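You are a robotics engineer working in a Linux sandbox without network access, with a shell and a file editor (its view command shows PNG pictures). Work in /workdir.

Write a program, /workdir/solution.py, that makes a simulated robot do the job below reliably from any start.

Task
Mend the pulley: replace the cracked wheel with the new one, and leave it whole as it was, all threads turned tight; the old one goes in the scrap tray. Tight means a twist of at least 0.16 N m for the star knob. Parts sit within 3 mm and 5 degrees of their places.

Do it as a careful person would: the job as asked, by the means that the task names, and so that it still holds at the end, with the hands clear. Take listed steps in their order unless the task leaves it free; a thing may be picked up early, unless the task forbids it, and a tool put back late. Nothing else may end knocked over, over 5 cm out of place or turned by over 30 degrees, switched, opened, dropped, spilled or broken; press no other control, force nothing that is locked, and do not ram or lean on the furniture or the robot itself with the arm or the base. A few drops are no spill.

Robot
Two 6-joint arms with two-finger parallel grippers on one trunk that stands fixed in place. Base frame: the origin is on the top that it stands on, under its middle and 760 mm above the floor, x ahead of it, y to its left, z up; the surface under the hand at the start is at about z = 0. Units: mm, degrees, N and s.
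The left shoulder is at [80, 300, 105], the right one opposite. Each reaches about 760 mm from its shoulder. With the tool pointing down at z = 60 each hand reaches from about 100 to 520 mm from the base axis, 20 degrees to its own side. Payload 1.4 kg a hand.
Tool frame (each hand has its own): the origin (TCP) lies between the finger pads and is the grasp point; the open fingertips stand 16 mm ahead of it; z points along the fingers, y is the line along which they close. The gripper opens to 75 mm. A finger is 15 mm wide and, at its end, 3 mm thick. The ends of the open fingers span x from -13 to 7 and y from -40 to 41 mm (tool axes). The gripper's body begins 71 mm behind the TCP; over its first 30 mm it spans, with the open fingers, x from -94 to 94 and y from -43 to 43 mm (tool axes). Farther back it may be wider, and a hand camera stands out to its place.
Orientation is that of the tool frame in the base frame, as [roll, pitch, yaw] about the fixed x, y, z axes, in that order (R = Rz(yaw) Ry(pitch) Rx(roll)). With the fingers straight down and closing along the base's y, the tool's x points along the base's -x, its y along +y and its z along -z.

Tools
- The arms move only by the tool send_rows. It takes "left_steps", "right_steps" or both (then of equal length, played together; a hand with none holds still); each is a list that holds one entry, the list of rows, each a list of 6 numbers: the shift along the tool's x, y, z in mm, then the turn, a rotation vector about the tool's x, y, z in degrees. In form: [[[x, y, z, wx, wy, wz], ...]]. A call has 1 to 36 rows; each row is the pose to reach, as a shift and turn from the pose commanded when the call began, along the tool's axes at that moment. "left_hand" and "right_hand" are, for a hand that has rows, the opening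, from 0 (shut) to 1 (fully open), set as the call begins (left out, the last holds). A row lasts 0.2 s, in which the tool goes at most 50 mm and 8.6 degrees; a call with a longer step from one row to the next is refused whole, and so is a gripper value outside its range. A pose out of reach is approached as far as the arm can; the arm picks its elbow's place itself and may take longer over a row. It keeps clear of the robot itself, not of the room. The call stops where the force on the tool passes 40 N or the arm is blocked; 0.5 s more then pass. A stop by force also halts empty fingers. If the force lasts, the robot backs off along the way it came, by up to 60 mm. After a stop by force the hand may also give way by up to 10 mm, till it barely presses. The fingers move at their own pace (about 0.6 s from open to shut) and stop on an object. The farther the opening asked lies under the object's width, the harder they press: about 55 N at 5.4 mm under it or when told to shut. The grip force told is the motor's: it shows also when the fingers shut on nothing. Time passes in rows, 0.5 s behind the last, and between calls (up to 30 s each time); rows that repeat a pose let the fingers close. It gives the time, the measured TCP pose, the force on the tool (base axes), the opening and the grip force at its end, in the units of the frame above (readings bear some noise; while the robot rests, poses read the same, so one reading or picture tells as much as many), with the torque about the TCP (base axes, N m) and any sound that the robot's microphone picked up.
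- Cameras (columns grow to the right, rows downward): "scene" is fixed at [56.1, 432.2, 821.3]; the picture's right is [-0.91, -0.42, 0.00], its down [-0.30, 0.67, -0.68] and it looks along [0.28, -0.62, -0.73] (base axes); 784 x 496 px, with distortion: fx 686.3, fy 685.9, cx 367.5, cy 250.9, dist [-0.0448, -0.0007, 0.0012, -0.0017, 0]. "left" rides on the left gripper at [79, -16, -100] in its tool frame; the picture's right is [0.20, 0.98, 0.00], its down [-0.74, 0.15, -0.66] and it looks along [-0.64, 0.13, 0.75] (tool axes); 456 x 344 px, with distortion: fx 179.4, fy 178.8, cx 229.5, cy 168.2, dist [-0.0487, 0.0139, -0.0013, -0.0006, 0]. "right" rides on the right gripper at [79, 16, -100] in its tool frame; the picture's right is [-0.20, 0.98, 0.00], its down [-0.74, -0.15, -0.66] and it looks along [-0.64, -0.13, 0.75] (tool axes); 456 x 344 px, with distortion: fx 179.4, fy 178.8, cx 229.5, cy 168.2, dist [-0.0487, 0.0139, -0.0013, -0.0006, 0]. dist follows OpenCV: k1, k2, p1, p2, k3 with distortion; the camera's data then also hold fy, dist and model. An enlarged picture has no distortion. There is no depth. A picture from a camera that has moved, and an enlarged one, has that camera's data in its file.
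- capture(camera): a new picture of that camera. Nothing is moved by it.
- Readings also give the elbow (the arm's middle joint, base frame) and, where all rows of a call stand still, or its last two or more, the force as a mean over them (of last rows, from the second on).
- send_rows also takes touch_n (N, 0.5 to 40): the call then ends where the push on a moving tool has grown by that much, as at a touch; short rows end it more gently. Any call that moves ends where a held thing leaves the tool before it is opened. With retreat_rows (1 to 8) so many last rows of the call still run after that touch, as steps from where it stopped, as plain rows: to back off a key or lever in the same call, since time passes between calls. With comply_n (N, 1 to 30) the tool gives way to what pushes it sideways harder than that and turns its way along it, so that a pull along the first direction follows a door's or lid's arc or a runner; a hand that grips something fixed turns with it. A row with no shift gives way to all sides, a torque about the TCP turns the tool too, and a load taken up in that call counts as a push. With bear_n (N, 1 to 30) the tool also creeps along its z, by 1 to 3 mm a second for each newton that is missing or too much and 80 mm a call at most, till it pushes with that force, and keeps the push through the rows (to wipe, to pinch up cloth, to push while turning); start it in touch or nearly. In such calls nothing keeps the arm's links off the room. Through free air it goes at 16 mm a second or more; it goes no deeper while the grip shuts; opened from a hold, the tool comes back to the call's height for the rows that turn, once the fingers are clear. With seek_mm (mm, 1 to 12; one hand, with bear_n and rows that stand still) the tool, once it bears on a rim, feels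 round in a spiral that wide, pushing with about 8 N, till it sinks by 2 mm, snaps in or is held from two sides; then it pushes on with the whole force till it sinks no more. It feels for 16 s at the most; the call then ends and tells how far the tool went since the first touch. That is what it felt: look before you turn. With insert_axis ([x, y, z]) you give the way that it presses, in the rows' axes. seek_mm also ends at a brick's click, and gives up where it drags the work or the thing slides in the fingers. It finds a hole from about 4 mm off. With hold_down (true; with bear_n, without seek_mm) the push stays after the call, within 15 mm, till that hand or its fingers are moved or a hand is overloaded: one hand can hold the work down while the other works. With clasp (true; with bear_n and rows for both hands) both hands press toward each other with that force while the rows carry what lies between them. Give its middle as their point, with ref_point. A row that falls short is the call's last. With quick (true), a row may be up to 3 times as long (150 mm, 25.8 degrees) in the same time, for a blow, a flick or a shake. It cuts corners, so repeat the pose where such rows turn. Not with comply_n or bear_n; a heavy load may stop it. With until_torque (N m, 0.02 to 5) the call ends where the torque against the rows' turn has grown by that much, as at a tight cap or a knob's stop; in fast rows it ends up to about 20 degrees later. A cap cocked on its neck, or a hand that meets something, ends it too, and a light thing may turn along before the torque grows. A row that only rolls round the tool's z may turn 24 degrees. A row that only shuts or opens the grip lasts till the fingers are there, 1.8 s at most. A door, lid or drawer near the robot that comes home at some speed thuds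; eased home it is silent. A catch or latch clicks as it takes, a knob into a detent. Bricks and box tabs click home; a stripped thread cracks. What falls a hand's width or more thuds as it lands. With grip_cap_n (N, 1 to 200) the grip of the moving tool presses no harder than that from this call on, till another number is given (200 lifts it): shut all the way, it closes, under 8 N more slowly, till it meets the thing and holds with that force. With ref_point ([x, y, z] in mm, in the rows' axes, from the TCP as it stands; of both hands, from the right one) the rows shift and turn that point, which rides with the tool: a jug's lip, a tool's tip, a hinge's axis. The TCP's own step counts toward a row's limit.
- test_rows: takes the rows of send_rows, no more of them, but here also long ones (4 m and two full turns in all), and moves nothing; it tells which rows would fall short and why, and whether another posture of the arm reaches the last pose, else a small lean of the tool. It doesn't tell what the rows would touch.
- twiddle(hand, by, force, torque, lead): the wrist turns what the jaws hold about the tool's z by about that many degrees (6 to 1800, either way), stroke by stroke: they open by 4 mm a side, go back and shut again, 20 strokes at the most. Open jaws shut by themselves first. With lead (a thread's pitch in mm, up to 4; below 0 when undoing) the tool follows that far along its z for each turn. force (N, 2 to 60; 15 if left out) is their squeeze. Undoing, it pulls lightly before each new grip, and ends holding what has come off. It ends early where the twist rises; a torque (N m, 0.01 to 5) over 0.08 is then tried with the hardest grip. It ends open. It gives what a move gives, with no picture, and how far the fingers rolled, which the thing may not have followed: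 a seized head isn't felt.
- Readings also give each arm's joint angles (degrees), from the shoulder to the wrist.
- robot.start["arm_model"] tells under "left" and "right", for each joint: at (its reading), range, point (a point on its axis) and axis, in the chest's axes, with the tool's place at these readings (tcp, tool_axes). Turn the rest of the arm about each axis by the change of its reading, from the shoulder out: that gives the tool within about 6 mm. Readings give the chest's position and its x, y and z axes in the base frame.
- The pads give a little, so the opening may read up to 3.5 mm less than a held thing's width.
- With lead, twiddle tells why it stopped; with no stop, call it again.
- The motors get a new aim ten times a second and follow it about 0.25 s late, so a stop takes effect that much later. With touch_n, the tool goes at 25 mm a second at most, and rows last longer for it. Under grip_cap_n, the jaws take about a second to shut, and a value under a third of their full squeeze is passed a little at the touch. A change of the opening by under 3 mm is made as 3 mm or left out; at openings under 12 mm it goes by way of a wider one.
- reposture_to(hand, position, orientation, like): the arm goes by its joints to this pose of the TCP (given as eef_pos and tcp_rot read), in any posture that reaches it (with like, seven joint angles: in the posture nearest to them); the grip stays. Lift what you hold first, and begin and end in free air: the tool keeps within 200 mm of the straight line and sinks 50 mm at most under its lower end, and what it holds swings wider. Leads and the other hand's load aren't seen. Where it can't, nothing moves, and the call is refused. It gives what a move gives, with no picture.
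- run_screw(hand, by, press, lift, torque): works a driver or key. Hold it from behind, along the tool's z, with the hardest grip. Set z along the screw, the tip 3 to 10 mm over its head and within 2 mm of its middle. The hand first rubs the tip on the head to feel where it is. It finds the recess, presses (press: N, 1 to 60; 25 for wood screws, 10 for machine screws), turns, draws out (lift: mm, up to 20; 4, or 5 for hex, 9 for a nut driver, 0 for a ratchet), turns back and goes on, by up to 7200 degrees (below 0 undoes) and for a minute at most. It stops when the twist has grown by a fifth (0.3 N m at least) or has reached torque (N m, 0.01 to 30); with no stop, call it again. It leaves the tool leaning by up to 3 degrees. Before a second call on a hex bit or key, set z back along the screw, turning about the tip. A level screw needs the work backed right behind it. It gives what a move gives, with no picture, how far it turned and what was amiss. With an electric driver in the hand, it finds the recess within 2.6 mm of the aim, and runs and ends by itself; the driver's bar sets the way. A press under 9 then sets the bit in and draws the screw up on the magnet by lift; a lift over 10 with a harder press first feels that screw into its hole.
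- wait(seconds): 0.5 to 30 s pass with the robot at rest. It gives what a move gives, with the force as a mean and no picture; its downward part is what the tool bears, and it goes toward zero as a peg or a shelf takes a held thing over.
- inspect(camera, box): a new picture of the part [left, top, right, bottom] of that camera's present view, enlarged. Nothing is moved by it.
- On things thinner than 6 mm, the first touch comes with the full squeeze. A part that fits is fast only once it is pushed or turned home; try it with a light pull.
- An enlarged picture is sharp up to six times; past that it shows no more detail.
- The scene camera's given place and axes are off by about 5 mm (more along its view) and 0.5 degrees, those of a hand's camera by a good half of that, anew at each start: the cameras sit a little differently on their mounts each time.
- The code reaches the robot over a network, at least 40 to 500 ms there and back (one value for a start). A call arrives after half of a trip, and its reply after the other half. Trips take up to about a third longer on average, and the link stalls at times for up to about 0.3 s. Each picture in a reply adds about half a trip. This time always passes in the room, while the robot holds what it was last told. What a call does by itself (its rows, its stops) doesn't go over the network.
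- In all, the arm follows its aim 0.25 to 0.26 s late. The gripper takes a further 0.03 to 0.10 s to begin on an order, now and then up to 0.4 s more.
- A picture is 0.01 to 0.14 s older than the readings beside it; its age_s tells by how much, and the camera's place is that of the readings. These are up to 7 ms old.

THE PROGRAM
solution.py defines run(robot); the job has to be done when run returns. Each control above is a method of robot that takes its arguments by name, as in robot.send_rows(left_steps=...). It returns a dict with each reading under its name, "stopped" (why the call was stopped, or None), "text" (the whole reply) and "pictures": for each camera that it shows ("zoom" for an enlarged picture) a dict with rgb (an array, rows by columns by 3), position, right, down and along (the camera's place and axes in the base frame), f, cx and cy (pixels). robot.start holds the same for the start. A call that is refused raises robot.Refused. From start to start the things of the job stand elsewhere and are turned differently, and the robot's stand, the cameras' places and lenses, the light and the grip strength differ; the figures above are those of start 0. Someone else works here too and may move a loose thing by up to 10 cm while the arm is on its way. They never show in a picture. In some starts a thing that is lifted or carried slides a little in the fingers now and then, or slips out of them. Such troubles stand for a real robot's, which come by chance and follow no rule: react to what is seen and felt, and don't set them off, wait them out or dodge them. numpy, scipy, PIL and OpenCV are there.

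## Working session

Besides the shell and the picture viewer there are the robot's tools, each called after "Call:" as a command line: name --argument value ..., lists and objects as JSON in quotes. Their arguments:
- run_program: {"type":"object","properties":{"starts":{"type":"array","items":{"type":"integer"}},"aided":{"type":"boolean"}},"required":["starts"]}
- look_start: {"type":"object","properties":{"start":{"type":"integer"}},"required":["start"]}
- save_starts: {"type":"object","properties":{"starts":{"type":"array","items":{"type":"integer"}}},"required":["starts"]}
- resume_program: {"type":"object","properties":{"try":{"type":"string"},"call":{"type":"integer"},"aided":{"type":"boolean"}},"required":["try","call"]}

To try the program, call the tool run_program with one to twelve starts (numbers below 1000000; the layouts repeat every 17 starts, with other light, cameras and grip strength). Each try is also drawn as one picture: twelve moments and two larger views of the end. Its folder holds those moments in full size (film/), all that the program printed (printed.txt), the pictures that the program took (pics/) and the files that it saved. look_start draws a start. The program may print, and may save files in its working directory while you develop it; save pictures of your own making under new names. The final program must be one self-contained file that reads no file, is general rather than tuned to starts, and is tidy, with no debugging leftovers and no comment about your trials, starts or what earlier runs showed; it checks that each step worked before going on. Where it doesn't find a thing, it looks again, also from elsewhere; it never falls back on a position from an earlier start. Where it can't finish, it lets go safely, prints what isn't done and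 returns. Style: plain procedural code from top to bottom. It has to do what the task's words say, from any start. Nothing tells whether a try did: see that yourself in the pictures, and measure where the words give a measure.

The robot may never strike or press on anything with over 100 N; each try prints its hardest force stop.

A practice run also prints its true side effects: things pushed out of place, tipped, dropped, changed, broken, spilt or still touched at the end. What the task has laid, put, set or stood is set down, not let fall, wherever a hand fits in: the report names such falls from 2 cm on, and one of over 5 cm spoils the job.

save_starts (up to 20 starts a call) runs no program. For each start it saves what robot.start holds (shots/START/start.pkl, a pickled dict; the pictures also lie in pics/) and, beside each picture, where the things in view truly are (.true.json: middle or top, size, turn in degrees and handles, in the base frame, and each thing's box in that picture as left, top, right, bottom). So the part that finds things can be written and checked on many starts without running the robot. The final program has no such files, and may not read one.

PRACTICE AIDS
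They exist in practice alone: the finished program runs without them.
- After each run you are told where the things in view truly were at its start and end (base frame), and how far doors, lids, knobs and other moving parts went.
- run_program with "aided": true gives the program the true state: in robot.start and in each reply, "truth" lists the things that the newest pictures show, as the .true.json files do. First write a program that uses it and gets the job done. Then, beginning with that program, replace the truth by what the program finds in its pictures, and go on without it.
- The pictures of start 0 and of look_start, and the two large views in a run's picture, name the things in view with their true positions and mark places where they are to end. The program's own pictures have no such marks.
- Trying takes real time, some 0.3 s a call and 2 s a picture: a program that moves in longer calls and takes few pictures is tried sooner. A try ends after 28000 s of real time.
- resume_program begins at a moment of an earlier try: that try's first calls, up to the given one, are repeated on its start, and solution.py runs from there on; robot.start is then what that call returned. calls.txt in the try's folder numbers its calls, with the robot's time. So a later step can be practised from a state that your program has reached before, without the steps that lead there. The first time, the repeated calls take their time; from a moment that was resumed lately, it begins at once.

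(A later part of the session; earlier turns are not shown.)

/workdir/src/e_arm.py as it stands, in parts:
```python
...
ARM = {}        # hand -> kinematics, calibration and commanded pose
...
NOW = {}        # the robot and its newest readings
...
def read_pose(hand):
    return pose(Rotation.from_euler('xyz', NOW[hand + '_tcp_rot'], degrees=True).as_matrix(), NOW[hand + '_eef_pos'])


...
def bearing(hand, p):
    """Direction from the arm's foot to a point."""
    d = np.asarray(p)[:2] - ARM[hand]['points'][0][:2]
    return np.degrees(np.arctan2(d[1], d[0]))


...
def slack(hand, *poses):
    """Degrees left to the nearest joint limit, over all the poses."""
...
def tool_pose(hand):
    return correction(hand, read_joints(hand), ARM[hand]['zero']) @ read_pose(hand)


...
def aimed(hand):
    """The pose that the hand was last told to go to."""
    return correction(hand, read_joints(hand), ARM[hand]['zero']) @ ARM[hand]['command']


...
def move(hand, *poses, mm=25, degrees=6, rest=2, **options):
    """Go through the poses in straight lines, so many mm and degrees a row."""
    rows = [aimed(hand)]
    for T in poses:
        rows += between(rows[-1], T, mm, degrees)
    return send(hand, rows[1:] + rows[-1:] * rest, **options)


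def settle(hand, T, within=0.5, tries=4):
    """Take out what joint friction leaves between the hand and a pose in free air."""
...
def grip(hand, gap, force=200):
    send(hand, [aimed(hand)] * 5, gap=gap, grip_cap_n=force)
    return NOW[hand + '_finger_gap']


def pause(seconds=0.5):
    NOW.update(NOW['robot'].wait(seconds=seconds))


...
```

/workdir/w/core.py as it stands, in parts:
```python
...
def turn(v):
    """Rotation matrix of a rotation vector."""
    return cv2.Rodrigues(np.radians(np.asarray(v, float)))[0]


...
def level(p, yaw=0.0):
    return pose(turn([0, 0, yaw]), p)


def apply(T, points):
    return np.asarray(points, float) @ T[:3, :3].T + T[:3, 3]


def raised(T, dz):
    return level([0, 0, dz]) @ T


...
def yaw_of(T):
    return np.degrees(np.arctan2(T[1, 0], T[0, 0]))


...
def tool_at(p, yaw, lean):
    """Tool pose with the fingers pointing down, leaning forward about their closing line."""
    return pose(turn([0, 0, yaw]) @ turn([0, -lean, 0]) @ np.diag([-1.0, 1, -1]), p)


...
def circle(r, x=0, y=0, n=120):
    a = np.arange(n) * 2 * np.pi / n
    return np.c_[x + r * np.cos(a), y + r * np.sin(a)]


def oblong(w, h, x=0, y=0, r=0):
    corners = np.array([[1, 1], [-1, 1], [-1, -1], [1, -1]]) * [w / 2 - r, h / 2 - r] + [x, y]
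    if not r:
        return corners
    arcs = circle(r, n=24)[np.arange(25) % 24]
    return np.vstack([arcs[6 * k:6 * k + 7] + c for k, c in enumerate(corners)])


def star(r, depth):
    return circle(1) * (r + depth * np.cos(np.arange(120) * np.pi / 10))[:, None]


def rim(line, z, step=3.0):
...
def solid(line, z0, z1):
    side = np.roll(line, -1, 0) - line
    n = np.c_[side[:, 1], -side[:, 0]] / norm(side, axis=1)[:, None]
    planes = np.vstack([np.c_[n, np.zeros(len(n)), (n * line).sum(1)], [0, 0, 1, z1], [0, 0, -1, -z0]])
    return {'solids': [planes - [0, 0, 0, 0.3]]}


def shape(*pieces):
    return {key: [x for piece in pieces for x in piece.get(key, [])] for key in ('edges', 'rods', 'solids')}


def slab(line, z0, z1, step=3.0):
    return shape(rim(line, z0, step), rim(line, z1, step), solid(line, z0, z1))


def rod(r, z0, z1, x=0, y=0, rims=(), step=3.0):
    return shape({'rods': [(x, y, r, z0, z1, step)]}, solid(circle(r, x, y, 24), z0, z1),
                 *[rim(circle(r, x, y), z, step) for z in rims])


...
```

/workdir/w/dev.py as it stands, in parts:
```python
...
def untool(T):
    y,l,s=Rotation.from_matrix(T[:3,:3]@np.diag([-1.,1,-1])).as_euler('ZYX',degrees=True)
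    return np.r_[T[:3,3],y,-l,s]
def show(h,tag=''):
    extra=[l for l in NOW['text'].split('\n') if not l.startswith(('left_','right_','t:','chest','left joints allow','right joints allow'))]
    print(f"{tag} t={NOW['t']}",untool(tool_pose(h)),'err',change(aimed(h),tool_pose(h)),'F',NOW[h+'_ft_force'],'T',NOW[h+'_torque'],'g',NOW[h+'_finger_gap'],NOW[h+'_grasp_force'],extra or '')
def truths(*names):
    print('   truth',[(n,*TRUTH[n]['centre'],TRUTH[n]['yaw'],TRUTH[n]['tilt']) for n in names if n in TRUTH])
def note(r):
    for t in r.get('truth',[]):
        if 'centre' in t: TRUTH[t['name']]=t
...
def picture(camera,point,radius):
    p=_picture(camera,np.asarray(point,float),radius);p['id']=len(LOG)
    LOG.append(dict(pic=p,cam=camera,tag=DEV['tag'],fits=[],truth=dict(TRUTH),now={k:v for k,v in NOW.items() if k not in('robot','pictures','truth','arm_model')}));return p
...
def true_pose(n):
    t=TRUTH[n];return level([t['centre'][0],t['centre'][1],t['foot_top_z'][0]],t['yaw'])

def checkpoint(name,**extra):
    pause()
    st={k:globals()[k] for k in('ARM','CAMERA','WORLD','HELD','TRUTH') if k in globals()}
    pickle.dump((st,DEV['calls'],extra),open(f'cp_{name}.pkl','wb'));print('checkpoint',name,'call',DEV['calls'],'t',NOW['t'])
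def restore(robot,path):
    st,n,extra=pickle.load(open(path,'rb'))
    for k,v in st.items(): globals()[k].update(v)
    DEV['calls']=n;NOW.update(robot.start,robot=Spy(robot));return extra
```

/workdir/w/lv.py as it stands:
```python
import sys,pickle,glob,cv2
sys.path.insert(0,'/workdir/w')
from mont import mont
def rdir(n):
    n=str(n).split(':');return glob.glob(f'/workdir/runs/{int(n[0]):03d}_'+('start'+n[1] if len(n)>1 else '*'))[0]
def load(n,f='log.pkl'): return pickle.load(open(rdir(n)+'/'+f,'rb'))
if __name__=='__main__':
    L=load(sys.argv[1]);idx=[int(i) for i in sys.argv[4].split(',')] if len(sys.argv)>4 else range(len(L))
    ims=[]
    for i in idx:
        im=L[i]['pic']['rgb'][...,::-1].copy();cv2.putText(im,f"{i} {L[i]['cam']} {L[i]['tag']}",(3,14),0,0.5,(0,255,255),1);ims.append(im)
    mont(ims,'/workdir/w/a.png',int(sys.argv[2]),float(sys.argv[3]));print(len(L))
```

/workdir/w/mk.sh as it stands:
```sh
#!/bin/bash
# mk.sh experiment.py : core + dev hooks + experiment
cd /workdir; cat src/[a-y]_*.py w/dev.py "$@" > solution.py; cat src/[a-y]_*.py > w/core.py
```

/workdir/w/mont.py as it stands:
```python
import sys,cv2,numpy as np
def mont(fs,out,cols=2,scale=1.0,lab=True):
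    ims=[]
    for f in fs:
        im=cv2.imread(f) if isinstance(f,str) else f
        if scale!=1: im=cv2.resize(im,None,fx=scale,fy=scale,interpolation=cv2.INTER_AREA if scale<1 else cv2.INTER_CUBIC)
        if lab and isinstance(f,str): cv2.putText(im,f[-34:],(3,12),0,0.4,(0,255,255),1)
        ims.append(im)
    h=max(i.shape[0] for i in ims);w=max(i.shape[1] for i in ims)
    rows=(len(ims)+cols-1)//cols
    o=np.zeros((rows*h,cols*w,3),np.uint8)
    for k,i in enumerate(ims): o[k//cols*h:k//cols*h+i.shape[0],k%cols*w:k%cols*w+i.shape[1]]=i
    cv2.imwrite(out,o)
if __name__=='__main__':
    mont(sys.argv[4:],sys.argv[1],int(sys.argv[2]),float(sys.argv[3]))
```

View /workdir/start0/pics/000_scene.png

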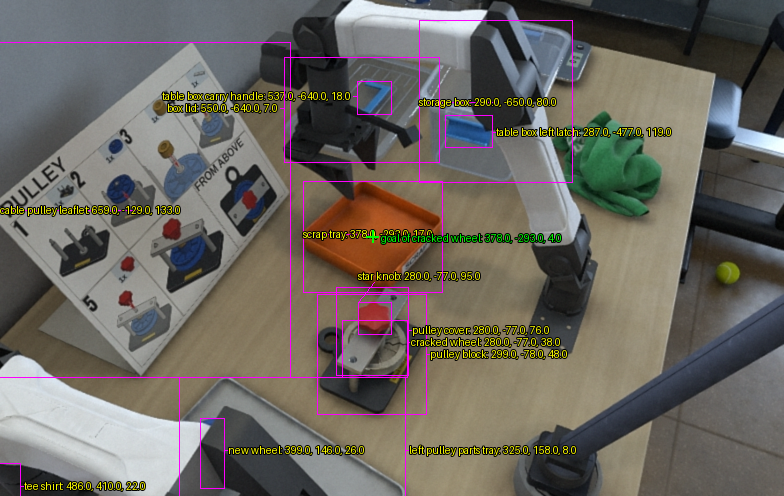

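```bash
cd /workdir && python3 w/lv.py 8 4 0.8 16,17,18,19,22,25,26,27,28,32,33,34 && cat runs/008_start6/printed.txt | cut -c1-260 | tail -20; cat shots/0/pics/*scene.true.json | head -c 2500
```

```text
36
cal 3.5181491374969482 [228.2   9.3   0. ] -117.6803569028344 [(array([ 0.2,  0.2,  0.7,  0.3,  1.6, -1.6]), array([-1.2, -1.4, -3.8, -0.2, -0.1,  0.1])), (array([ 1.6,  1. , -0.1, -0.5,  2.1, -1.5]), array([ 3.2, -2.8, -2.4,  0.1, -0.4, -0. ]))]
checkpoint cal call 53 t 88.9
   !! 113.0 ['left hand out of reach, approached as far as the arm can: row 15 (row 15: joint 6 at its end (1 is at the shoulder); short by 2.0 mm and 6.0 degrees)']
turned 0 t=181.6 [226.6   9.8 103.8 -27.8  14.3  -0.6] err [-1.6  0.6  0.4 -0.2  0.8 -0.2] F [-2.0, 3.4, -4.2] T [-0.06, -0.08, -0.06] g 42.2 22.7 
turned 3 t=217.6 [227.7   9.3 106.2  29.2  14.4  -0. ] err [-0.5 -0.   1.3 -0.3  0.5 -0.1] F [-1.2, 3.3, 0.2] T [-0.2, -0.07, -0.05] g 42.2 23.9 
turned 6 t=255.1 [227.7   9.4 107.5  26.2  14.3  -0.2] err [-0.5  0.1  1.1 -0.4  0.6 -0.2] F [0.0, 2.5, -0.4] T [-0.03, 0.02, -0.08] g 42.2 23.6 
turned 9 t=292.4 [226.9   8.7 109.5  23.2  14.4   0. ] err [-1.3 -0.6  1.5 -0.2  0.5 -0.1] F [-2.4, 4.0, 0.3] T [-0.36, -0.1, -0.05] g 42.2 23.3 
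turned 12 t=330.7 [227.5   8.9 110.9  20.2  14.7  -0.3] err [-0.7 -0.4  1.4 -0.4  0.2 -0.2] F [-1.0, 2.7, -0.1] T [0.0, -0.01, -0.04] g 42.2 23.5 
turned 15 t=368.5 [227.4   9.3 112.5  17.   14.4  -0.1] err [-0.9 -0.   1.6 -0.3  0.6 -0.4] F [1.1, -1.4, 1.7] T [0.01, 0.03, -0.05] g 42.2 23.8 
turned 18 t=406.2 [226.9   8.5 114.   14.4  14.3  -0.3] err [-1.4 -0.8  1.5 -0.4  0.6  0. ] F [-1.4, 2.8, -0.4] T [0.01, 0.0, -0.02] g 41.9 23.6 
mid t=421.9 [226.6   9.7 112.8 -45.1  14.6  -0.4] err [-1.6  0.4  0.8  0.   0.6  1.5] F [1.0, -2.6, 0.5] T [0.1, -0.06, 0.02] g 41.9 25.2 
checkpoint loose call 189 t 423.0
{"time_s": 0.0, "things": [{"name": "pulley block", "centre": [299.0, -78.0, 48.0], "size": [152.0, 139.0, 96.0], "yaw": -93.0, "tilt": 0, "foot_top_z": [0.0, 96.0], "box": [317, 294, 426, 414]}, {"name": "new wheel", "centre": [399.0, 146.0, 26.0], "size": [88.0, 86.0, 44.0], "yaw": -100.0, "tilt": 0, "foot_top_z": [4.0, 48.0], "box": [200, 418, 224, 488]}, {"name": "pulley cover", "centre": [280.0, -77.0, 76.0], "size": [140.0, 36.0, 8.0], "yaw": -93.0, "tilt": 0, "foot_top_z": [72.0, 80.0], "box": [336, 287, 408, 375]}, {"name": "star knob", "centre": [280.0, -77.0, 95.0], "size": [43.0, 43.0, 28.0], "yaw": -93.0, "tilt": 0, "foot_top_z": [81.0, 109.0], "box": [358, 302, 391, 334]}, {"name": "cracked wheel", "centre": [280.0, -77.0, 38.0], "size": [88.0, 86.0, 44.0], "yaw": -93.0, "tilt": 0, "foot_top_z": [16.0, 60.0], "box": [342, 320, 407, 377]}, {"name": "scrap tray", "top": [378.0, -293.0, 4.0], "size": [164.0, 164.0], "yaw": -102.0}, {"name": "scrap tray", "centre": [378.0, -293.0, 17.0], "size": [170.0, 170.0, 34.0], "yaw": -102.0, "tilt": 0, "foot_top_z": [0.0, 34.0], "box": [303, 181, 442, 292]}, {"name": "tee shirt", "centre": [486.0, 410.0, 22.0], "corners":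 [[301.0, 325.0, 9.0], [741.0, 296.0, 3.0], [746.0, 495.0, 13.0], [241.0, 445.0, 2.0]], "top_z": 77.0, "own_corners": [[741.0, 296.0, 3.0], [740.0, 459.0, 9.0], [396.0, 505.0, 35.0], [385.0, 303.0, 46.0]], "lies_open": 0.34, "neck": [265.0, 414.0, 8.0], "box": [-58, 463, 20, 524]}, {"name": "left pulley parts tray", "centre": [325.0, 158.0, 8.0], "size": [200.0, 300.0, 16.0], "yaw": -100.0, "tilt": 0, "foot_top_z": [0.0, 16.0], "box": [179, 377, 405, 526]}, {"name": "table box left latch", "centre": [287.0, -477.0, 119.0], "handles": [[287.0, -478.0, 111.0]], "moves": "turns", "axis": [-1.0, -0.02, 0.0], "pivot": [287.0, -484.0, 138.0], "now": 148.0, "shut_open": [0.0, 150.0], "box": [445, 115, 492, 147]}, {"name": "cable pulley leaflet", "centre": [659.0, -129.0, 133.0], "size": [420.0, 193.0, 265.0], "yaw": -91.0, "tilt": 0, "foot_top_z": [0.0, 265.0], "box": [-13, 42, 290, 377]}, {"name": "shorts", "centre": [489.0, 609.0, 10.0], "corners": [[279.0, 455.0, 2.0], [742.0, 538.0, 14.0], [689.0, 740.0, 13.0], [247.0, 740.0, 4.0]], "top_z": 40.0, "own_corners": [[227.0, 706.0, 2.0], [277.0, 475.0, 2.0], [742.0, 538.0, 14.0], [687.0, 736.0, 2.0]], "lies_open": 0.49, "neck": [722.0, 620.0, 6.0]}, {"name": "storage box", "centre": [290.0, -650.0, 80.0], "size": [326.0, 202.0, 160.0], "yaw": -89.
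```

View /workdir/w/a.png

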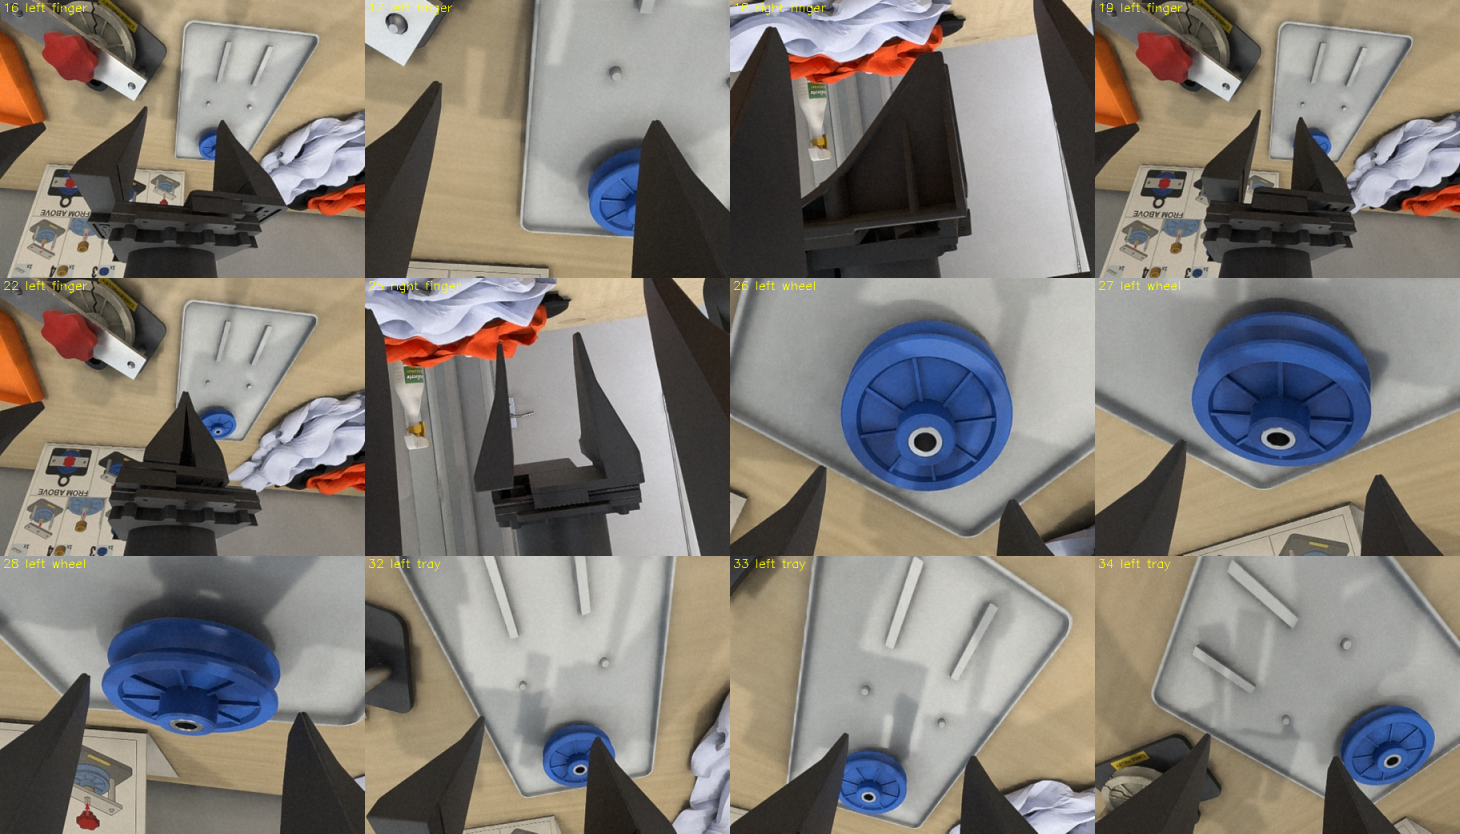

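```bash
cd /workdir && cat > src/c_parts.py <<'EOF'
BLOCK = shape(slab(oblong(152, 100, r=12), 2.4, 11.5), rim(oblong(50.4, 11.3, 0, -41.7), 11.6, 2),
              rod(21.4, 2.5, 11.5, 0, 68, [11.5]), rim(circle(11, 0, 68), 12),
              rod(6.5, 12, 72, 58, 0, [12]), rod(6.5, 12, 72, -58, 0, [12]))
COVER = shape(slab(oblong(140, 36), 0.3, 8), rim(circle(5, 58), 8), rim(circle(5, -58), 8))
WHEEL = shape(rim(circle(44), 13.5), rim(circle(44), 31), solid(circle(43, n=24), 13.5, 30), rim(circle(36), 31.8),
              rod(15, 31, 44, rims=[43.7]), rim(circle(8.5), 44, 2), rim(circle(5.45), 44, 2))
SPACER = rod(12, 0, 12, rims=[0, 12], step=1.5)
KNOB = shape(rod(10.8, 0, 14, rims=[0], step=1.5), rim(star(21.1, 1.97), 14.7, 1.5), rim(star(21.1, 1.97), 25.5, 1.5),
             solid(circle(19, n=12), 14.7, 26))
EOF
cat >> w/dev.py <<'EOF'
SENT=[]
_send=send
def send(hand,poses,gap=None,**o):
    before=read_pose(hand);r=_send(hand,poses,gap,**o)
    SENT.append((hand,before,ARM[hand]['command'].copy(),read_pose(hand),NOW[hand+'_ft_force'],NOW[hand+'_torque'],DEV['tag'],NOW['t']));return r
_dump=dump
def dump():
    _dump();pickle.dump(SENT,open('sent.pkl','wb'))
EOF
cat > w/e2.py <<'EOF'
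TIP=np.array([1.,0,16])
def hold_at(p,yaw,lean): return tool_at(p,yaw,lean)@level(-TIP)
def orbit(h,X,rad,tag,views):
    way=bearing(h,X);DEV['tag']=tag
    for ry,lean,back,z in views:
        T=tool_at(np.r_[X[:2],z]-turn([0,0,way+ry])@[back,0,0],way+ry,lean)
        if slack(h,T)>4: move(h,T);pause();picture(h,X,rad)
def down(h,T,tag):
    move(h,raised(T,12));pause();show(h,tag+' above')
    for dz in (8,4,0,-3,-6):
        move(h,raised(T,dz),mm=2,rest=3);show(h,f'{tag} dz {dz}')
    z=tool_pose(h)[2,3]-aimed(h)[2,3]
    move(h,raised(aimed(h),z-1.5));show(h,tag+' relaxed')
def run(robot):
    e=restore(robot,'/workdir/runs/008_start6/cp_loose.pkl');B=e['B'];h='left';A=B[:3,3]
    try:
        note(NOW);P=true_pose('left pulley parts tray');S=true_pose('scrap tray')
        G=aimed(h);DEV['tag']='knob'
        picture(h,A+[0,0,100],40)
        move(h,raised(G,25),mm=3);show(h,'lifted');picture(h,A+[0,0,110],45)
        way=bearing('right',A)
        move('right',tool_at(np.r_[A[:2],110]-turn([0,0,way])@[100,0,0],way,45));pause();picture('right',A+[0,0,105],40)
        yaw=untool(G)[3]
        T=tool_at(apply(P,[0,-25,4+22]),bearing(h,P[:3,3]),15)
        move(h,raised(T,100));down(h,T,'knob');picture(h,T[:3,3],45);grip(h,62);move(h,raised(aimed(h),50),mm=8);picture(h,T[:3,3],45);truths('star knob')
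        move(h,raised(T,120))
        picture('right',A+[0,0,85],25)
        move('right',tool_at([A[0]+20,A[1]-190,150],45,20))
        orbit(h,A+[0,0,80],45,'axle',[(0,20,0,140),(60,30,20,130),(-60,0,-30,150)])
        DEV['tag']='cover';cy=yaw_of(B)
        G=hold_at(A+[0,0,68],cy,20);move(h,raised(G,60),gap=56);move(h,raised(G,10));settle(h,raised(G,10));move(h,raised(aimed(h),-10),mm=3);settle(h,G);show(h,'at cover');picture(h,A+[0,0,76],80)
        grip(h,0,25);show(h,'cover gripped');picture(h,A+[0,0,76],80)
        for dz in (5,10,20):
            move(h,raised(aimed(h),dz),mm=2);show(h,'cover up')
        picture(h,A+[0,0,96],90)
        T=hold_at(apply(P,[0,-100,14-4]),yaw_of(P),20)
        move(h,raised(T,100));down(h,T,'cover');picture(h,T[:3,3],80);grip(h,56);move(h,raised(aimed(h),50),mm=8);picture(h,T[:3,3],80);truths('pulley cover')
        move(h,raised(T,130))
        orbit(h,A+[0,0,72],40,'spacer',[(60,30,20,130),(-60,0,-30,150),(30,45,40,110),(0,20,0,140)])
        way=bearing(h,A)
        G=hold_at(A+[0,0,63.5],way,20);move(h,raised(G,45),gap=45);move(h,raised(G,10));settle(h,raised(G,10));move(h,raised(aimed(h),-10),mm=3);settle(h,G);show(h,'at spacer');picture(h,A+[0,0,70],30)
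        grip(h,0,25);show(h,'spacer gripped');picture(h,A+[0,0,70],30)
        for dz in (10,15,20):
            move(h,raised(aimed(h),dz),mm=2);show(h,'spacer up')
        picture(h,A+[0,0,100],35)
        T=hold_at(apply(P,[60,15,4+3.5]),bearing(h,P[:3,3]),20)
        move(h,raised(T,100));down(h,T,'spacer');picture(h,T[:3,3],30);grip(h,45);move(h,raised(aimed(h),50),mm=8);picture(h,T[:3,3],30);truths('brass spacer')
        move(h,raised(T,130))
        h='right'
        orbit(h,A+[0,0,50],60,'old',[(60,30,20,130),(-60,0,-30,150),(0,20,0,140)])
        way=bearing(h,A)
        G=hold_at(A+[0,0,51],way,20);move(h,raised(G,60),gap=50);move(h,raised(G,10));settle(h,raised(G,10));move(h,raised(aimed(h),-10),mm=3);settle(h,G);show(h,'at old');picture(h,A+[0,0,50],60)
        grip(h,0,40);show(h,'old gripped');picture(h,A+[0,0,50],60)
        for dz in (10,20,20,20,20):
            move(h,raised(aimed(h),dz),mm=3);show(h,'old up')
        picture(h,A+[0,0,100],90)
        T=hold_at(apply(S,[0,0,4+35]),bearing(h,S[:3,3]),20)
        move(h,raised(T,100));down(h,T,'old');picture(h,T[:3,3],60);grip(h,50);move(h,raised(aimed(h),50),mm=8);picture(h,T[:3,3],120);truths('cracked wheel')
        move(h,raised(T,110))
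        orbit('left',A+[0,0,50],80,'bare',[(60,30,20,130),(-60,0,-30,150),(30,45,60,100),(-40,30,40,130),(0,20,0,140)])
        picture('left',A+[0,0,85],25)
        checkpoint('bare',B=B)
    finally: dump()
EOF
w/mk.sh w/e2.py
```

```text
(no output)
```

Call:
resume_program --try "008_start6" --call 189 --aided true

```text
start 6: the program ran to its end; ended at 669 s after 151 calls; force stops 12, the hardest at 47 N; side effects: none; picture: runs/009_start6/film.png
truly, at the start (base frame, mm): pulley block middle [247.0, -2.0, 48.0], turned -118.0 degrees; new wheel middle [396.0, 235.0, 26.0], turned -84.0 degrees; pulley cover middle [230.0, 7.0, 76.0], turned -118.0 degrees; star knob middle [230.0, 7.0, 95.0], turned -118.0 degrees; cracked wheel middle [230.0, 7.0, 38.0], turned -118.0 degrees; scrap tray top [319.0, -229.0, 4.0], turned -98.0 degrees; table box left latch middle [287.0, -377.0, 119.0], turned to 148.0 degrees (shut 0.0, open 150.0); left pulley parts tray middle [321.0, 227.0, 8.0], turned -84.0 degrees; scrap tray middle [319.0, -229.0, 17.0], turned -98.0 degrees; tee shirt middle [486.0, 510.0, 22.0], its own corners (two of the hem, then the upper outer ends) [[741.0, 396.0, 3.0], [740.0, 559.0, 9.0], [396.0, 605.0, 35.0], [385.0, 403.0, 46.0]], the middle of its top edge [265.0, 514.0, 8.0], 34% lying open; storage box middle [290.0, -550.0, 80.0], turned -89.0 degrees; table box carry handle middle [537.0, -540.0, 18.0], turned to -0.0 degrees (shut 0.0, open 92.0); box lid middle [550.0, -540.0, 7.0], turned -92.0 degrees; cable pulley leaflet middle [665.0, -14.0, 133.0], turned -85.0 degrees; green t-shirt middle [63.0, -530.0, 30.0], its own corners (two of the hem, then the upper outer ends) [[-14.0, -509.0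, 2.0], [52.0, -559.0, 5.0], [51.0, -616.0, 1.0], [8.0, -441.0, 1.0]], the middle of its top edge [162.0, -555.0, 9.0], 18% lying open; shorts middle [489.0, 709.0, 10.0], its own corners (two of the hem, then the upper outer ends) [[227.0, 806.0, 2.0], [277.0, 575.0, 2.0], [742.0, 638.0, 14.0], [687.0, 836.0, 2.0]], the middle of its top edge [722.0, 720.0, 6.0], 49% lying open
truly, at the end (base frame, mm): pulley block middle [320.0, 208.0, 58.0], turned -88.0 degrees; new wheel middle [404.0, 260.0, 26.0], turned -86.0 degrees; pulley cover middle [302.0, 209.0, 87.0], turned -89.0 degrees; star knob middle [304.0, 212.0, 115.0], turned 75.0 degrees; cracked wheel middle [301.0, 207.0, 49.0], turned -89.0 degrees; scrap tray top [319.0, -229.0, 4.0], turned -98.0 degrees; table box left latch middle [287.0, -377.0, 119.0], turned to 148.0 degrees (shut 0.0, open 150.0); scrap tray middle [319.0, -229.0, 17.0], turned -98.0 degrees; left pulley parts tray middle [330.0, 256.0, 8.0], turned -86.0 degrees; storage box middle [290.0, -550.0, 80.0], turned -89.0 degrees; table box carry handle middle [537.0, -540.0, 18.0], turned to -0.0 degrees (shut 0.0, open 92.0); green t-shirt middle [63.0, -530.0, 30.0], its own corners (two of the hem, then the upper outer ends) [[-14.0, -509.0, 2.0], [52.0, -559.0, 5.0], [51.0, -616.0, 1.0], [8.0, -441.0, 1.0]], the middle of its top edge [162.0, -555.0, 9.0], 18% lying open; cable pulley leaflet middle [665.0, -14.0, 133.0], turned -85.0 degrees; box lid middle [550.0, -540.0, 7.0], turned -92.0 degrees
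truly, parts that move: table box left latch turns from 0 (shut) to 150 (open) degrees: 148 at the start, 148 to 148 on the way, 148 at the end; table box carry handle turns from 0 (shut) to 92 (open) degrees: -0 at the start, -0 to -0 on the way, -0 at the end; table box right latch turns from 0 (shut) to 150 (open) degrees: 148 at the start, 148 to 148 on the way, 148 at the end
9  20.   -0. ] err [-1.6 -0.7 -1.7 -0.7  0.1  0.1] F [-1.0, -1.4, -1.0] T [-0.01, 0.0, -0.02] g 0.0 38.9 ['stops so far: 12, the hardest at 47 N']
old up t=620.2 [226.    7.7  73.9  62.   20.1  -0. ] err [-0.8  0.4 -3.6 -0.7  0.1  0.2] F [-0.4, 0.8, -1.5] T [0.04, 0.01, -0.02] g 0.0 39.4 ['stops so far: 12, the hardest at 47 N']
old up t=622.6 [226.6   8.4  93.8  62.   20.   -0. ] err [-0.1  1.  -3.7 -0.8  0.1  0.2] F [0.1, -0.9, -1.3] T [0.01, 0.02, 0.0] g 0.0 39.0 ['stops so far: 12, the hardest at 47 N']
old up t=625.0 [226.5   9.2 115.1  62.1  20.5  -0. ] err [-0.1  1.7 -2.5 -0.3 -0.1  0.2] F [2.0, 2.0, 0.7] T [-0.01, -0.01, 0.02] g 0.0 39.2 ['stops so far: 12, the hardest at 47 N']
old up t=627.4 [225.6   8.9 134.6  62.3  20.5  -0. ] err [-0.9  1.3 -3.1 -0.3 -0.1  0.4] F [0.1, -1.4, -1.5] T [0.02, 0.0, -0.02] g 0.0 39.0 ['stops so far: 12, the hardest at 47 N']
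old up t=629.8 [225.3   9.  156.5  62.4  20.8  -0. ] err [-1.2  1.4 -1.3 -0.1 -0.3  0.5] F [-1.1, -2.3, -2.2] T [0.05, 0.0, -0.01] g 0.0 39.5 ['stops so far: 12, the hardest at 47 N']
old above t=636.1 [ 313.2 -232.1   67.6   15.4   19.4   -0.9] err [-1.4 -1.9  1.2 -1.   0.4 -0.2] F [-0.6, 0.2, 1.1] T [-0.03, 0.02, -0.04] g 0.0 38.9 ['stops so far: 12, the hardest at 47 N']
old dz 8 t=637.9 [ 312.6 -231.2   63.6   15.5   19.5   -0.9] err [-2.  -1.1  1.2 -1.   0.3 -0.1] F [0.1, -0.8, 1.4] T [-0.02, 0.01, -0.06] g 0.0 39.6 ['stops so far: 12, the hardest at 47 N']
old dz 4 t=639.8 [ 312.8 -231.1   58.7   15.6   19.4   -0.9] err [-1.9 -0.9  0.3 -1.   0.4 -0. ] F [0.8, -0.3, 1.8] T [-0.04, 0.02, 0.01] g 0.0 39.6 ['stops so far: 12, the hardest at 47 N']
old dz 0 t=641.6 [ 313.  -231.1   55.5   15.6   19.5   -0.9] err [-1.6 -0.9  1.1 -1.   0.3 -0. ] F [-1.2, 1.1, 1.1] T [0.0, 0.02, -0.03] g 0.0 38.8 ['stops so far: 12, the hardest at 47 N']
old dz -3 t=643.2 [ 312.7 -231.1   51.7   15.5   19.5   -0.9] err [-1.9 -0.9  0.3 -1.   0.3 -0.1] F [-0.4, 0.3, 1.4] T [0.0, 0.02, -0.02] g 0.0 39.6 ['stops so far: 12, the hardest at 47 N']
old dz -6 t=644.9 [ 313.5 -231.    48.9   15.6   19.5   -0.9] err [-1.1 -0.8  0.5 -1.   0.3 -0. ] F [-0.3, 0.3, 0.8] T [-0.05, 0.03, -0.03] g 0.0 39.2 ['stops so far: 12, the hardest at 47 N']
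old relaxed t=646.1 [ 313.7 -230.6   48.6   15.6   19.5   -0.9] err [-1.  -0.4  1.1 -1.   0.3 -0.1] F [-0.6, -0.2, 1.3] T [-0.06, 0.0, -0.01] g 0.0 39.3 ['stops so far: 12, the hardest at 47 N']
   truth [('cracked wheel', 301.0, 207.0, 49.0, -89.0, 5)]
checkpoint bare call 340 t 669.3
```

```bash
cd /workdir; head -22 runs/009_start6/printed.txt | cut -c1-220; python3 w/lv.py 9 3 1 0,1,2,3,4,5
```

```text
lifted t=426.0 [225.6  13.7 131.9 -45.6  13.1   0. ] err [-2.4  4.5 -5.1  1.4  1.2  1.2] F [-1.7, 3.2, -18.2] T [-0.06, 0.05, 0.01] g 41.9 24.4 
knob above t=435.7 [291.2 215.9 105.8 -13.9  15.8  -3.4] err [ 0.3  0.2  0.6 -0.1  0.1  0.1] F [-1.0, -0.1, 1.0] T [-0.15, -0.03, -0.02] g 40.0 25.0 ['stops so far: 1, the hardest at 45 N']
knob dz 8 t=439.0 [291.4 215.6 105.4 -14.3  17.1  -3.7] err [0. 0. 0. 0. 0. 0.] F [-2.1, 0.6, 3.6] T [-0.21, -0.08, 0.04] g 40.0 24.6 ['stops so far: 2, the hardest at 45 N', 'stopped in row 10 (left hand): the force on 
knob dz 4 t=442.6 [291.3 215.2 105.4 -14.5  18.1  -4.1] err [0. 0. 0. 0. 0. 0.] F [-2.0, 0.1, 4.2] T [-0.17, -0.13, -0.04] g 40.0 24.6 ['stops so far: 3, the hardest at 45 N', 'stopped in row 11 (left hand): the force on
knob dz 0 t=446.3 [291.5 214.8 105.4 -14.5  19.   -4.4] err [0. 0. 0. 0. 0. 0.] F [-1.6, 1.2, 4.9] T [-0.17, -0.15, 0.01] g 40.0 24.9 ['stops so far: 4, the hardest at 45 N', 'stopped in row 12 (left hand): the force on 
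knob dz -3 t=449.9 [292.1 215.1 105.4 -14.2  19.6  -4.7] err [0. 0. 0. 0. 0. 0.] F [-2.4, 1.1, 4.7] T [-0.05, -0.26, 0.03] g 40.0 24.5 ['stops so far: 5, the hardest at 45 N', 'stopped in row 12 (left hand): the force on
knob dz -6 t=453.5 [292.3 214.7 105.6 -14.2  20.1  -4.8] err [0. 0. 0. 0. 0. 0.] F [-2.7, 1.1, 5.6] T [-0.03, -0.16, -0.03] g 40.0 24.5 ['stops so far: 6, the hardest at 45 N', 'stopped in row 11 (left hand): the force o
knob relaxed t=454.7 [292.4 215.1 106.1 -14.2  20.1  -4.8] err [ 0.1  0.3  2.  -0.   0.  -0. ] F [-1.0, 0.0, -1.0] T [0.02, -0.13, 0.0] g 40.0 24.6 ['stops so far: 6, the hardest at 45 N']
   truth [('star knob', 294.0, 212.0, 115.0, 59.0, 5)]
at cover t=485.4 [ 230.4   13.3   83.4 -118.    20.2    0.1] err [-5.8  2.9  0.6  0.6  1.2  0.2] F [0.5, 0.2, 0.7] T [0.03, 0.02, 0.0] g 56.1 0.1 ['stops so far: 6, the hardest at 45 N']
cover gripped t=489.2 [ 231.5   12.4   82.2 -118.    20.3    0.2] err [-4.7  2.1 -0.7  0.5  1.2  0.2] F [-0.9, 0.1, 0.2] T [0.01, -0.01, 0.03] g 0.0 7.4 ['stops so far: 6, the hardest at 45 N']
cover up t=490.9 [ 232.6   11.7   85.9 -118.    20.3    0.4] err [-3.5  1.5 -2.1  0.4  1.   0.3] F [-0.6, 0.6, -0.3] T [-0.03, -0.01, 0.0] g 0.0 7.1 ['stops so far: 6, the hardest at 45 N']
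cover up t=492.9 [ 232.8   11.5   95.5 -117.9   20.3    0.2] err [-3.2  1.5 -2.5  0.5  1.2  0.4] F [-0.8, 0.3, -1.1] T [-0.03, -0.02, 0.0] g 0.0 7.5 ['stops so far: 6, the hardest at 45 N']
cover up t=495.9 [ 233.4   11.   116.7 -118.    20.3    0.3] err [-2.6  1.  -1.3  0.5  1.1  0.3] F [0.7, 0.4, -2.4] T [-0.02, -0.01, 0.02] g 0.0 7.9 ['stops so far: 6, the hardest at 45 N']
cover above t=501.8 [215.5 223.9  40.4 -83.5  18.9  -1.1] err [-5.6  2.8  3.   1.   1.1  0.2] F [0.0, -0.3, 1.2] T [0.03, 0.04, 0.0] g 0.0 7.5 ['stops so far: 6, the hardest at 45 N']
cover dz 8 t=503.6 [215.7 225.   36.  -83.3  18.8  -1.1] err [-5.3  4.   2.6  1.1  1.1  0.4] F [-1.1, -0.6, 0.9] T [0.03, 0.03, 0.01] g 0.0 7.6 ['stops so far: 6, the hardest at 45 N']
cover dz 4 t=505.4 [215.9 225.   31.5 -83.4  18.8  -1. ] err [-5.1  4.   2.1  1.1  1.   0.3] F [1.1, 0.0, 0.9] T [0.03, 0.04, -0.01] g 0.0 7.7 ['stops so far: 6, the hardest at 45 N']
cover dz 0 t=507.2 [215.7 225.2  28.7 -83.3  18.8  -1.1] err [-5.4  4.2  3.3  1.1  1.1  0.4] F [-0.2, 0.3, 8.5] T [0.02, 0.05, 0.02] g 0.0 7.5 ['stops so far: 6, the hardest at 45 N']
cover dz -3 t=508.8 [215.3 225.5  28.  -83.3  19.   -1.1] err [-5.8  4.5  5.7  0.9  1.1  0.4] F [-1.3, 0.6, 17.1] T [0.05, 0.07, 0.01] g 0.0 7.6 ['stops so far: 6, the hardest at 45 N']
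cover dz -6 t=510.4 [214.5 225.6  26.2 -83.1  18.8  -1.4] err [-6.5  4.5  6.9  1.1  1.4  0.5] F [-2.2, 3.2, 24.0] T [0.04, 0.06, 0.0] g 0.0 7.5 ['stops so far: 6, the hardest at 45 N']
cover relaxed t=511.6 [215.7 224.8  28.5 -83.3  19.   -1.1] err [-5.4  3.8  3.8  0.9  1.   0.4] F [-1.9, 1.3, 12.2] T [0.04, 0.02, 0.0] g 0.0 7.3 ['stops so far: 6, the hardest at 45 N']
   truth [('pulley cover', 303.0, 210.0, 87.0, -88.0, 5)]
33
```

View /workdir/w/a.png

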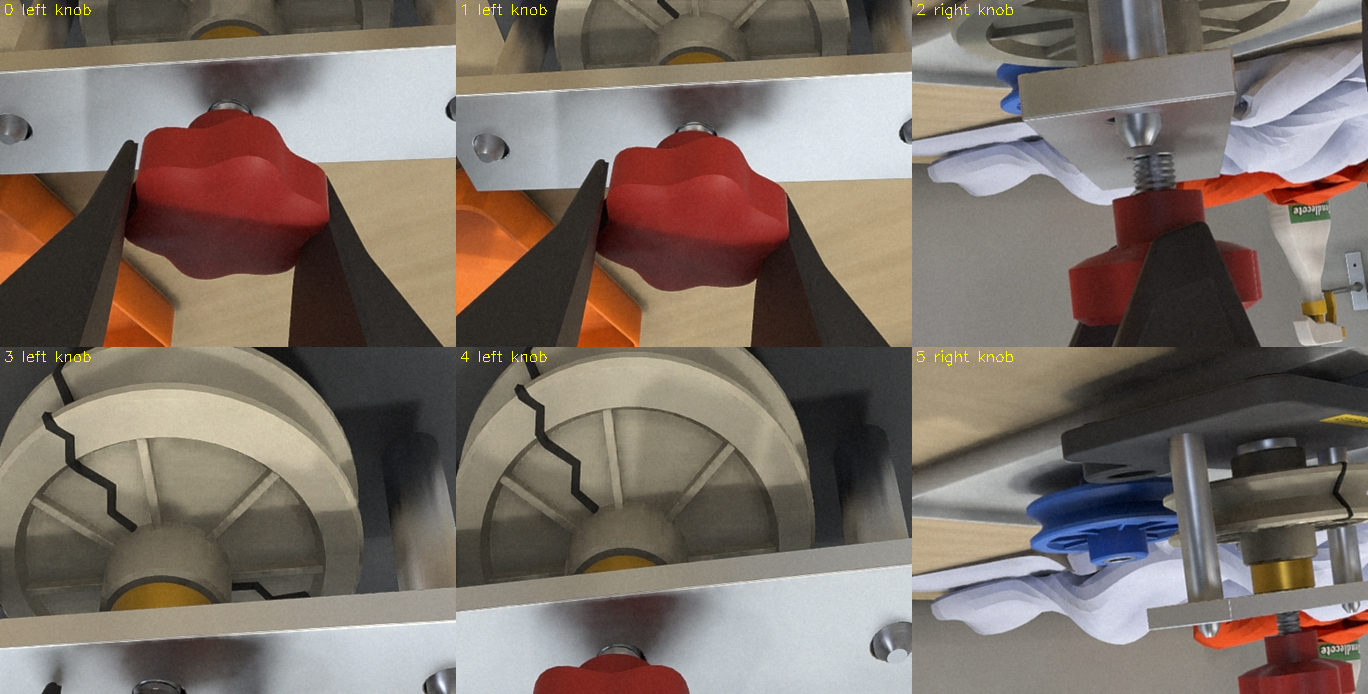

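```bash
cd /workdir && python3 - <<'EOF'
s=open('w/e2.py').read()
s=s.replace("""        picture(h,A+[0,0,100],40)
        move(h,raised(G,25),mm=3);show(h,'lifted');picture(h,A+[0,0,110],45)
""","""        y0=untool(G)[3];p=G[:3,3].copy()
        for a in (20,40,55,70,90):
            G=tool_at(p,y0+a,15);move(h,G);show(h,f'turned {a}');move(h,raised(G,4),mm=2);show(h,'pull')
            if NOW['left_ft_force'][2]>-4.5: 
                move(h,raised(G,7),mm=2);show(h,'pull more')
                if NOW['left_ft_force'][2]>-4.5: break
            move(h,G)
        else: return
        move(h,raised(G,25),mm=3);show(h,'lifted');picture(h,A+[0,0,110],45)
""")
open('w/e2.py','w').write(s)
EOF
w/mk.sh w/e2.py; sed -n 150,165p runs/008_start6/calls.txt | cut -c1-150; ls -la --time-style=full-iso runs/009_start6/pics | awk '{print $7,$9}' | grep png | sed -n '1p;10p;20p;30p;$p'
```

```text
150 301.5 s send_rows
151 305.5 s send_rows
152 307.3 s send_rows
153 311.6 s send_rows
154 314.2 s send_rows
155 318.2 s send_rows
156 320.1 s send_rows
157 324.3 s send_rows
158 326.7 s send_rows
159 330.7 s send_rows
160 332.5 s send_rows
161 336.8 s send_rows
162 339.4 s send_rows
163 343.5 s send_rows
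164 345.3 s send_rows
165 349.6 s send_rows
00:00:00.000000000 231_zoom.png
00:00:00.000000000 271_zoom.png
00:00:00.000000000 329_zoom.png
00:00:00.000000000 382_zoom.png
00:00:00.000000000 389_zoom.png
```

Call:
resume_program --try "008_start6" --call 189 --aided true

```text
start 6: the program ran to its end; ended at 634 s after 144 calls; force stops 0; side effects: none; picture: runs/010_start6/film.png
truly, at the start (base frame, mm): pulley block middle [247.0, -2.0, 48.0], turned -118.0 degrees; new wheel middle [396.0, 235.0, 26.0], turned -84.0 degrees; pulley cover middle [230.0, 7.0, 76.0], turned -118.0 degrees; star knob middle [230.0, 7.0, 95.0], turned -118.0 degrees; cracked wheel middle [230.0, 7.0, 38.0], turned -118.0 degrees; scrap tray top [319.0, -229.0, 4.0], turned -98.0 degrees; table box left latch middle [287.0, -377.0, 119.0], turned to 148.0 degrees (shut 0.0, open 150.0); left pulley parts tray middle [321.0, 227.0, 8.0], turned -84.0 degrees; scrap tray middle [319.0, -229.0, 17.0], turned -98.0 degrees; tee shirt middle [486.0, 510.0, 22.0], its own corners (two of the hem, then the upper outer ends) [[741.0, 396.0, 3.0], [740.0, 559.0, 9.0], [396.0, 605.0, 35.0], [385.0, 403.0, 46.0]], the middle of its top edge [265.0, 514.0, 8.0], 34% lying open; storage box middle [290.0, -550.0, 80.0], turned -89.0 degrees; table box carry handle middle [537.0, -540.0, 18.0], turned to -0.0 degrees (shut 0.0, open 92.0); box lid middle [550.0, -540.0, 7.0], turned -92.0 degrees; cable pulley leaflet middle [665.0, -14.0, 133.0], turned -85.0 degrees; green t-shirt middle [63.0, -530.0, 30.0], its own corners (two of the hem, then the upper outer ends) [[-14.0, -509.0, 2.0], [52.0, -559.0, 5.0], [51.0, -616.0, 1.0], [8.0, -441.0, 1.0]], the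 middle of its top edge [162.0, -555.0, 9.0], 18% lying open; shorts middle [489.0, 709.0, 10.0], its own corners (two of the hem, then the upper outer ends) [[227.0, 806.0, 2.0], [277.0, 575.0, 2.0], [742.0, 638.0, 14.0], [687.0, 836.0, 2.0]], the middle of its top edge [722.0, 720.0, 6.0], 49% lying open
truly, at the end (base frame, mm): pulley block middle [248.0, -2.0, 48.0], turned -118.0 degrees; new wheel middle [396.0, 235.0, 26.0], turned -84.0 degrees; brass spacer middle [341.0, 166.0, 10.0], turned -73.0 degrees; pulley cover middle [223.0, 215.0, 18.0], turned -83.0 degrees; star knob middle [298.0, 223.0, 18.0], turned 69.0 degrees; cracked wheel middle [316.0, -233.0, 26.0], turned -164.0 degrees; scrap tray top [319.0, -229.0, 4.0], turned -98.0 degrees; table box left latch middle [287.0, -377.0, 119.0], turned to 148.0 degrees (shut 0.0, open 150.0); scrap tray middle [319.0, -229.0, 17.0], turned -98.0 degrees; left pulley parts tray middle [321.0, 227.0, 8.0], turned -84.0 degrees; storage box middle [290.0, -550.0, 80.0], turned -89.0 degrees; table box carry handle middle [537.0, -540.0, 18.0], turned to -0.0 degrees (shut 0.0, open 92.0); green t-shirt middle [63.0, -530.0, 30.0], its own corners (two of the hem, then the upper outer ends) [[-14.0, -509.0, 2.0], [52.0, -559.0, 5.0], [51.0, -616.0, 1.0], [8.0, -441.0, 1.0]], the middle of its top edge [162.0, -555.0, 9.0], 18% lying open; cable pulley leaflet middle [665.0, -14.0, 133.0], turned -85.0 degrees; box lid middle [550.0, -540.0, 7.0], turned -92.0 degrees
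truly, parts that move: table box left latch turns from 0 (shut) to 150 (open) degrees: 148 at the start, 148 to 148 on the way, 148 at the end; table box carry handle turns from 0 (shut) to 92 (open) degrees: -0 at the start, -0 to -0 on the way, -0 at the end
 19.4 -15.4  19.3  -0.5] err [-4.3  0.7  2.6 -0.3  0.8  0.1] F [-1.5, 0.9, 8.7] T [0.05, -0.02, 0.03] g 23.9 25.4 
spacer relaxed t=558.4 [333.8 170.9  19.7 -15.3  19.4  -0.5] err [-4.   0.8  1.9 -0.3  0.7  0.2] F [-0.4, 0.4, 4.6] T [0.04, -0.01, -0.02] g 23.9 25.4 
   truth [('brass spacer', 341.0, 166.0, 10.0, -73.0, 0)]
at old t=581.0 [226.2   4.9  65.8  61.5  20.   -0. ] err [-1.5 -1.   1.2 -0.   0.3  0.3] F [0.2, 0.5, 0.9] T [-0.02, 0.02, 0.01] g 49.9 0.1 
old gripped t=583.6 [225.3   5.3  64.3  61.3  19.9   0.3] err [-2.4 -0.7 -0.3  0.   0.6  0.2] F [-2.1, -2.9, 0.4] T [0.02, -0.05, 0.03] g 28.2 41.1 
old up t=585.5 [225.3   5.5  71.4  61.3  19.6   0.3] err [-2.3 -0.6 -3.2 -0.3  0.8  0.2] F [-0.3, 0.0, -3.0] T [0.01, -0.03, 0.01] g 28.2 41.3 
old up t=588.0 [226.    5.2  91.5  61.1  19.7   0.2] err [-1.5 -1.  -3.1 -0.2  0.6 -0. ] F [-0.4, -0.2, -2.2] T [0.05, 0.0, 0.02] g 28.2 41.9 
old up t=590.4 [225.5   5.6 111.4  61.2  19.6   0.2] err [-1.8 -0.6 -3.2 -0.3  0.7  0. ] F [-0.2, -0.5, -2.0] T [0.04, 0.01, 0.04] g 28.2 41.2 
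old up t=592.8 [225.8   6.2 132.   61.2  19.7   0.1] err [-1.4 -0.2 -2.6 -0.3  0.6 -0. ] F [-0.5, -1.4, -2.9] T [0.05, 0.02, 0.01] g 28.2 41.2 
old up t=595.1 [226.6   6.7 152.9  61.2  20.2   0.2] err [-0.5  0.3 -1.7  0.2  0.4  0. ] F [-0.1, -0.8, -2.3] T [0.02, 0.04, -0.02] g 28.2 41.6 
old above t=601.4 [ 311.5 -232.    66.3   14.9   19.3   -0.3] err [-3.1 -1.8 -0.1 -0.5  0.6 -0.5] F [0.0, -0.2, -0.1] T [-0.01, 0.03, -0.05] g 28.2 41.1 
old dz 8 t=603.2 [ 312.1 -231.5   62.5   14.9   19.4   -0.3] err [-2.5 -1.3  0.1 -0.4  0.5 -0.5] F [-0.1, 0.1, -0.2] T [-0.02, 0.06, -0.02] g 28.2 41.1 
old dz 4 t=605.0 [ 312.8 -232.    59.    14.9   19.4   -0.3] err [-1.7 -1.8  0.6 -0.4  0.5 -0.5] F [0.1, 0.6, -0.5] T [-0.04, 0.04, -0.03] g 28.2 41.5 
old dz 0 t=606.6 [ 312.1 -232.2   54.4   14.9   19.4   -0.3] err [-2.5 -2.1 -0.  -0.4  0.5 -0.5] F [-0.2, 1.3, -0.4] T [0.01, 0.03, -0.02] g 28.2 41.2 
old dz -3 t=608.2 [ 311.6 -232.4   51.5   14.9   19.4   -0.3] err [-2.9 -2.2  0.1 -0.4  0.5 -0.5] F [0.3, 0.7, 0.1] T [-0.03, 0.02, -0.04] g 28.2 41.4 
old dz -6 t=609.9 [ 311.7 -232.3   49.7   15.    19.3   -0.3] err [-2.9 -2.   1.3 -0.5  0.6 -0.4] F [-1.2, 0.1, 4.7] T [-0.1, 0.09, -0.05] g 28.2 41.2 
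old relaxed t=611.1 [ 311.8 -232.1   49.7   15.    19.3   -0.3] err [-2.8 -1.9  1.5 -0.5  0.6 -0.5] F [-1.9, -0.1, 5.1] T [-0.08, 0.07, -0.04] g 28.2 41.8 
   truth [('cracked wheel', 316.0, -233.0, 26.0, -164.0, 0)]
checkpoint bare call 333 t 634.2
```

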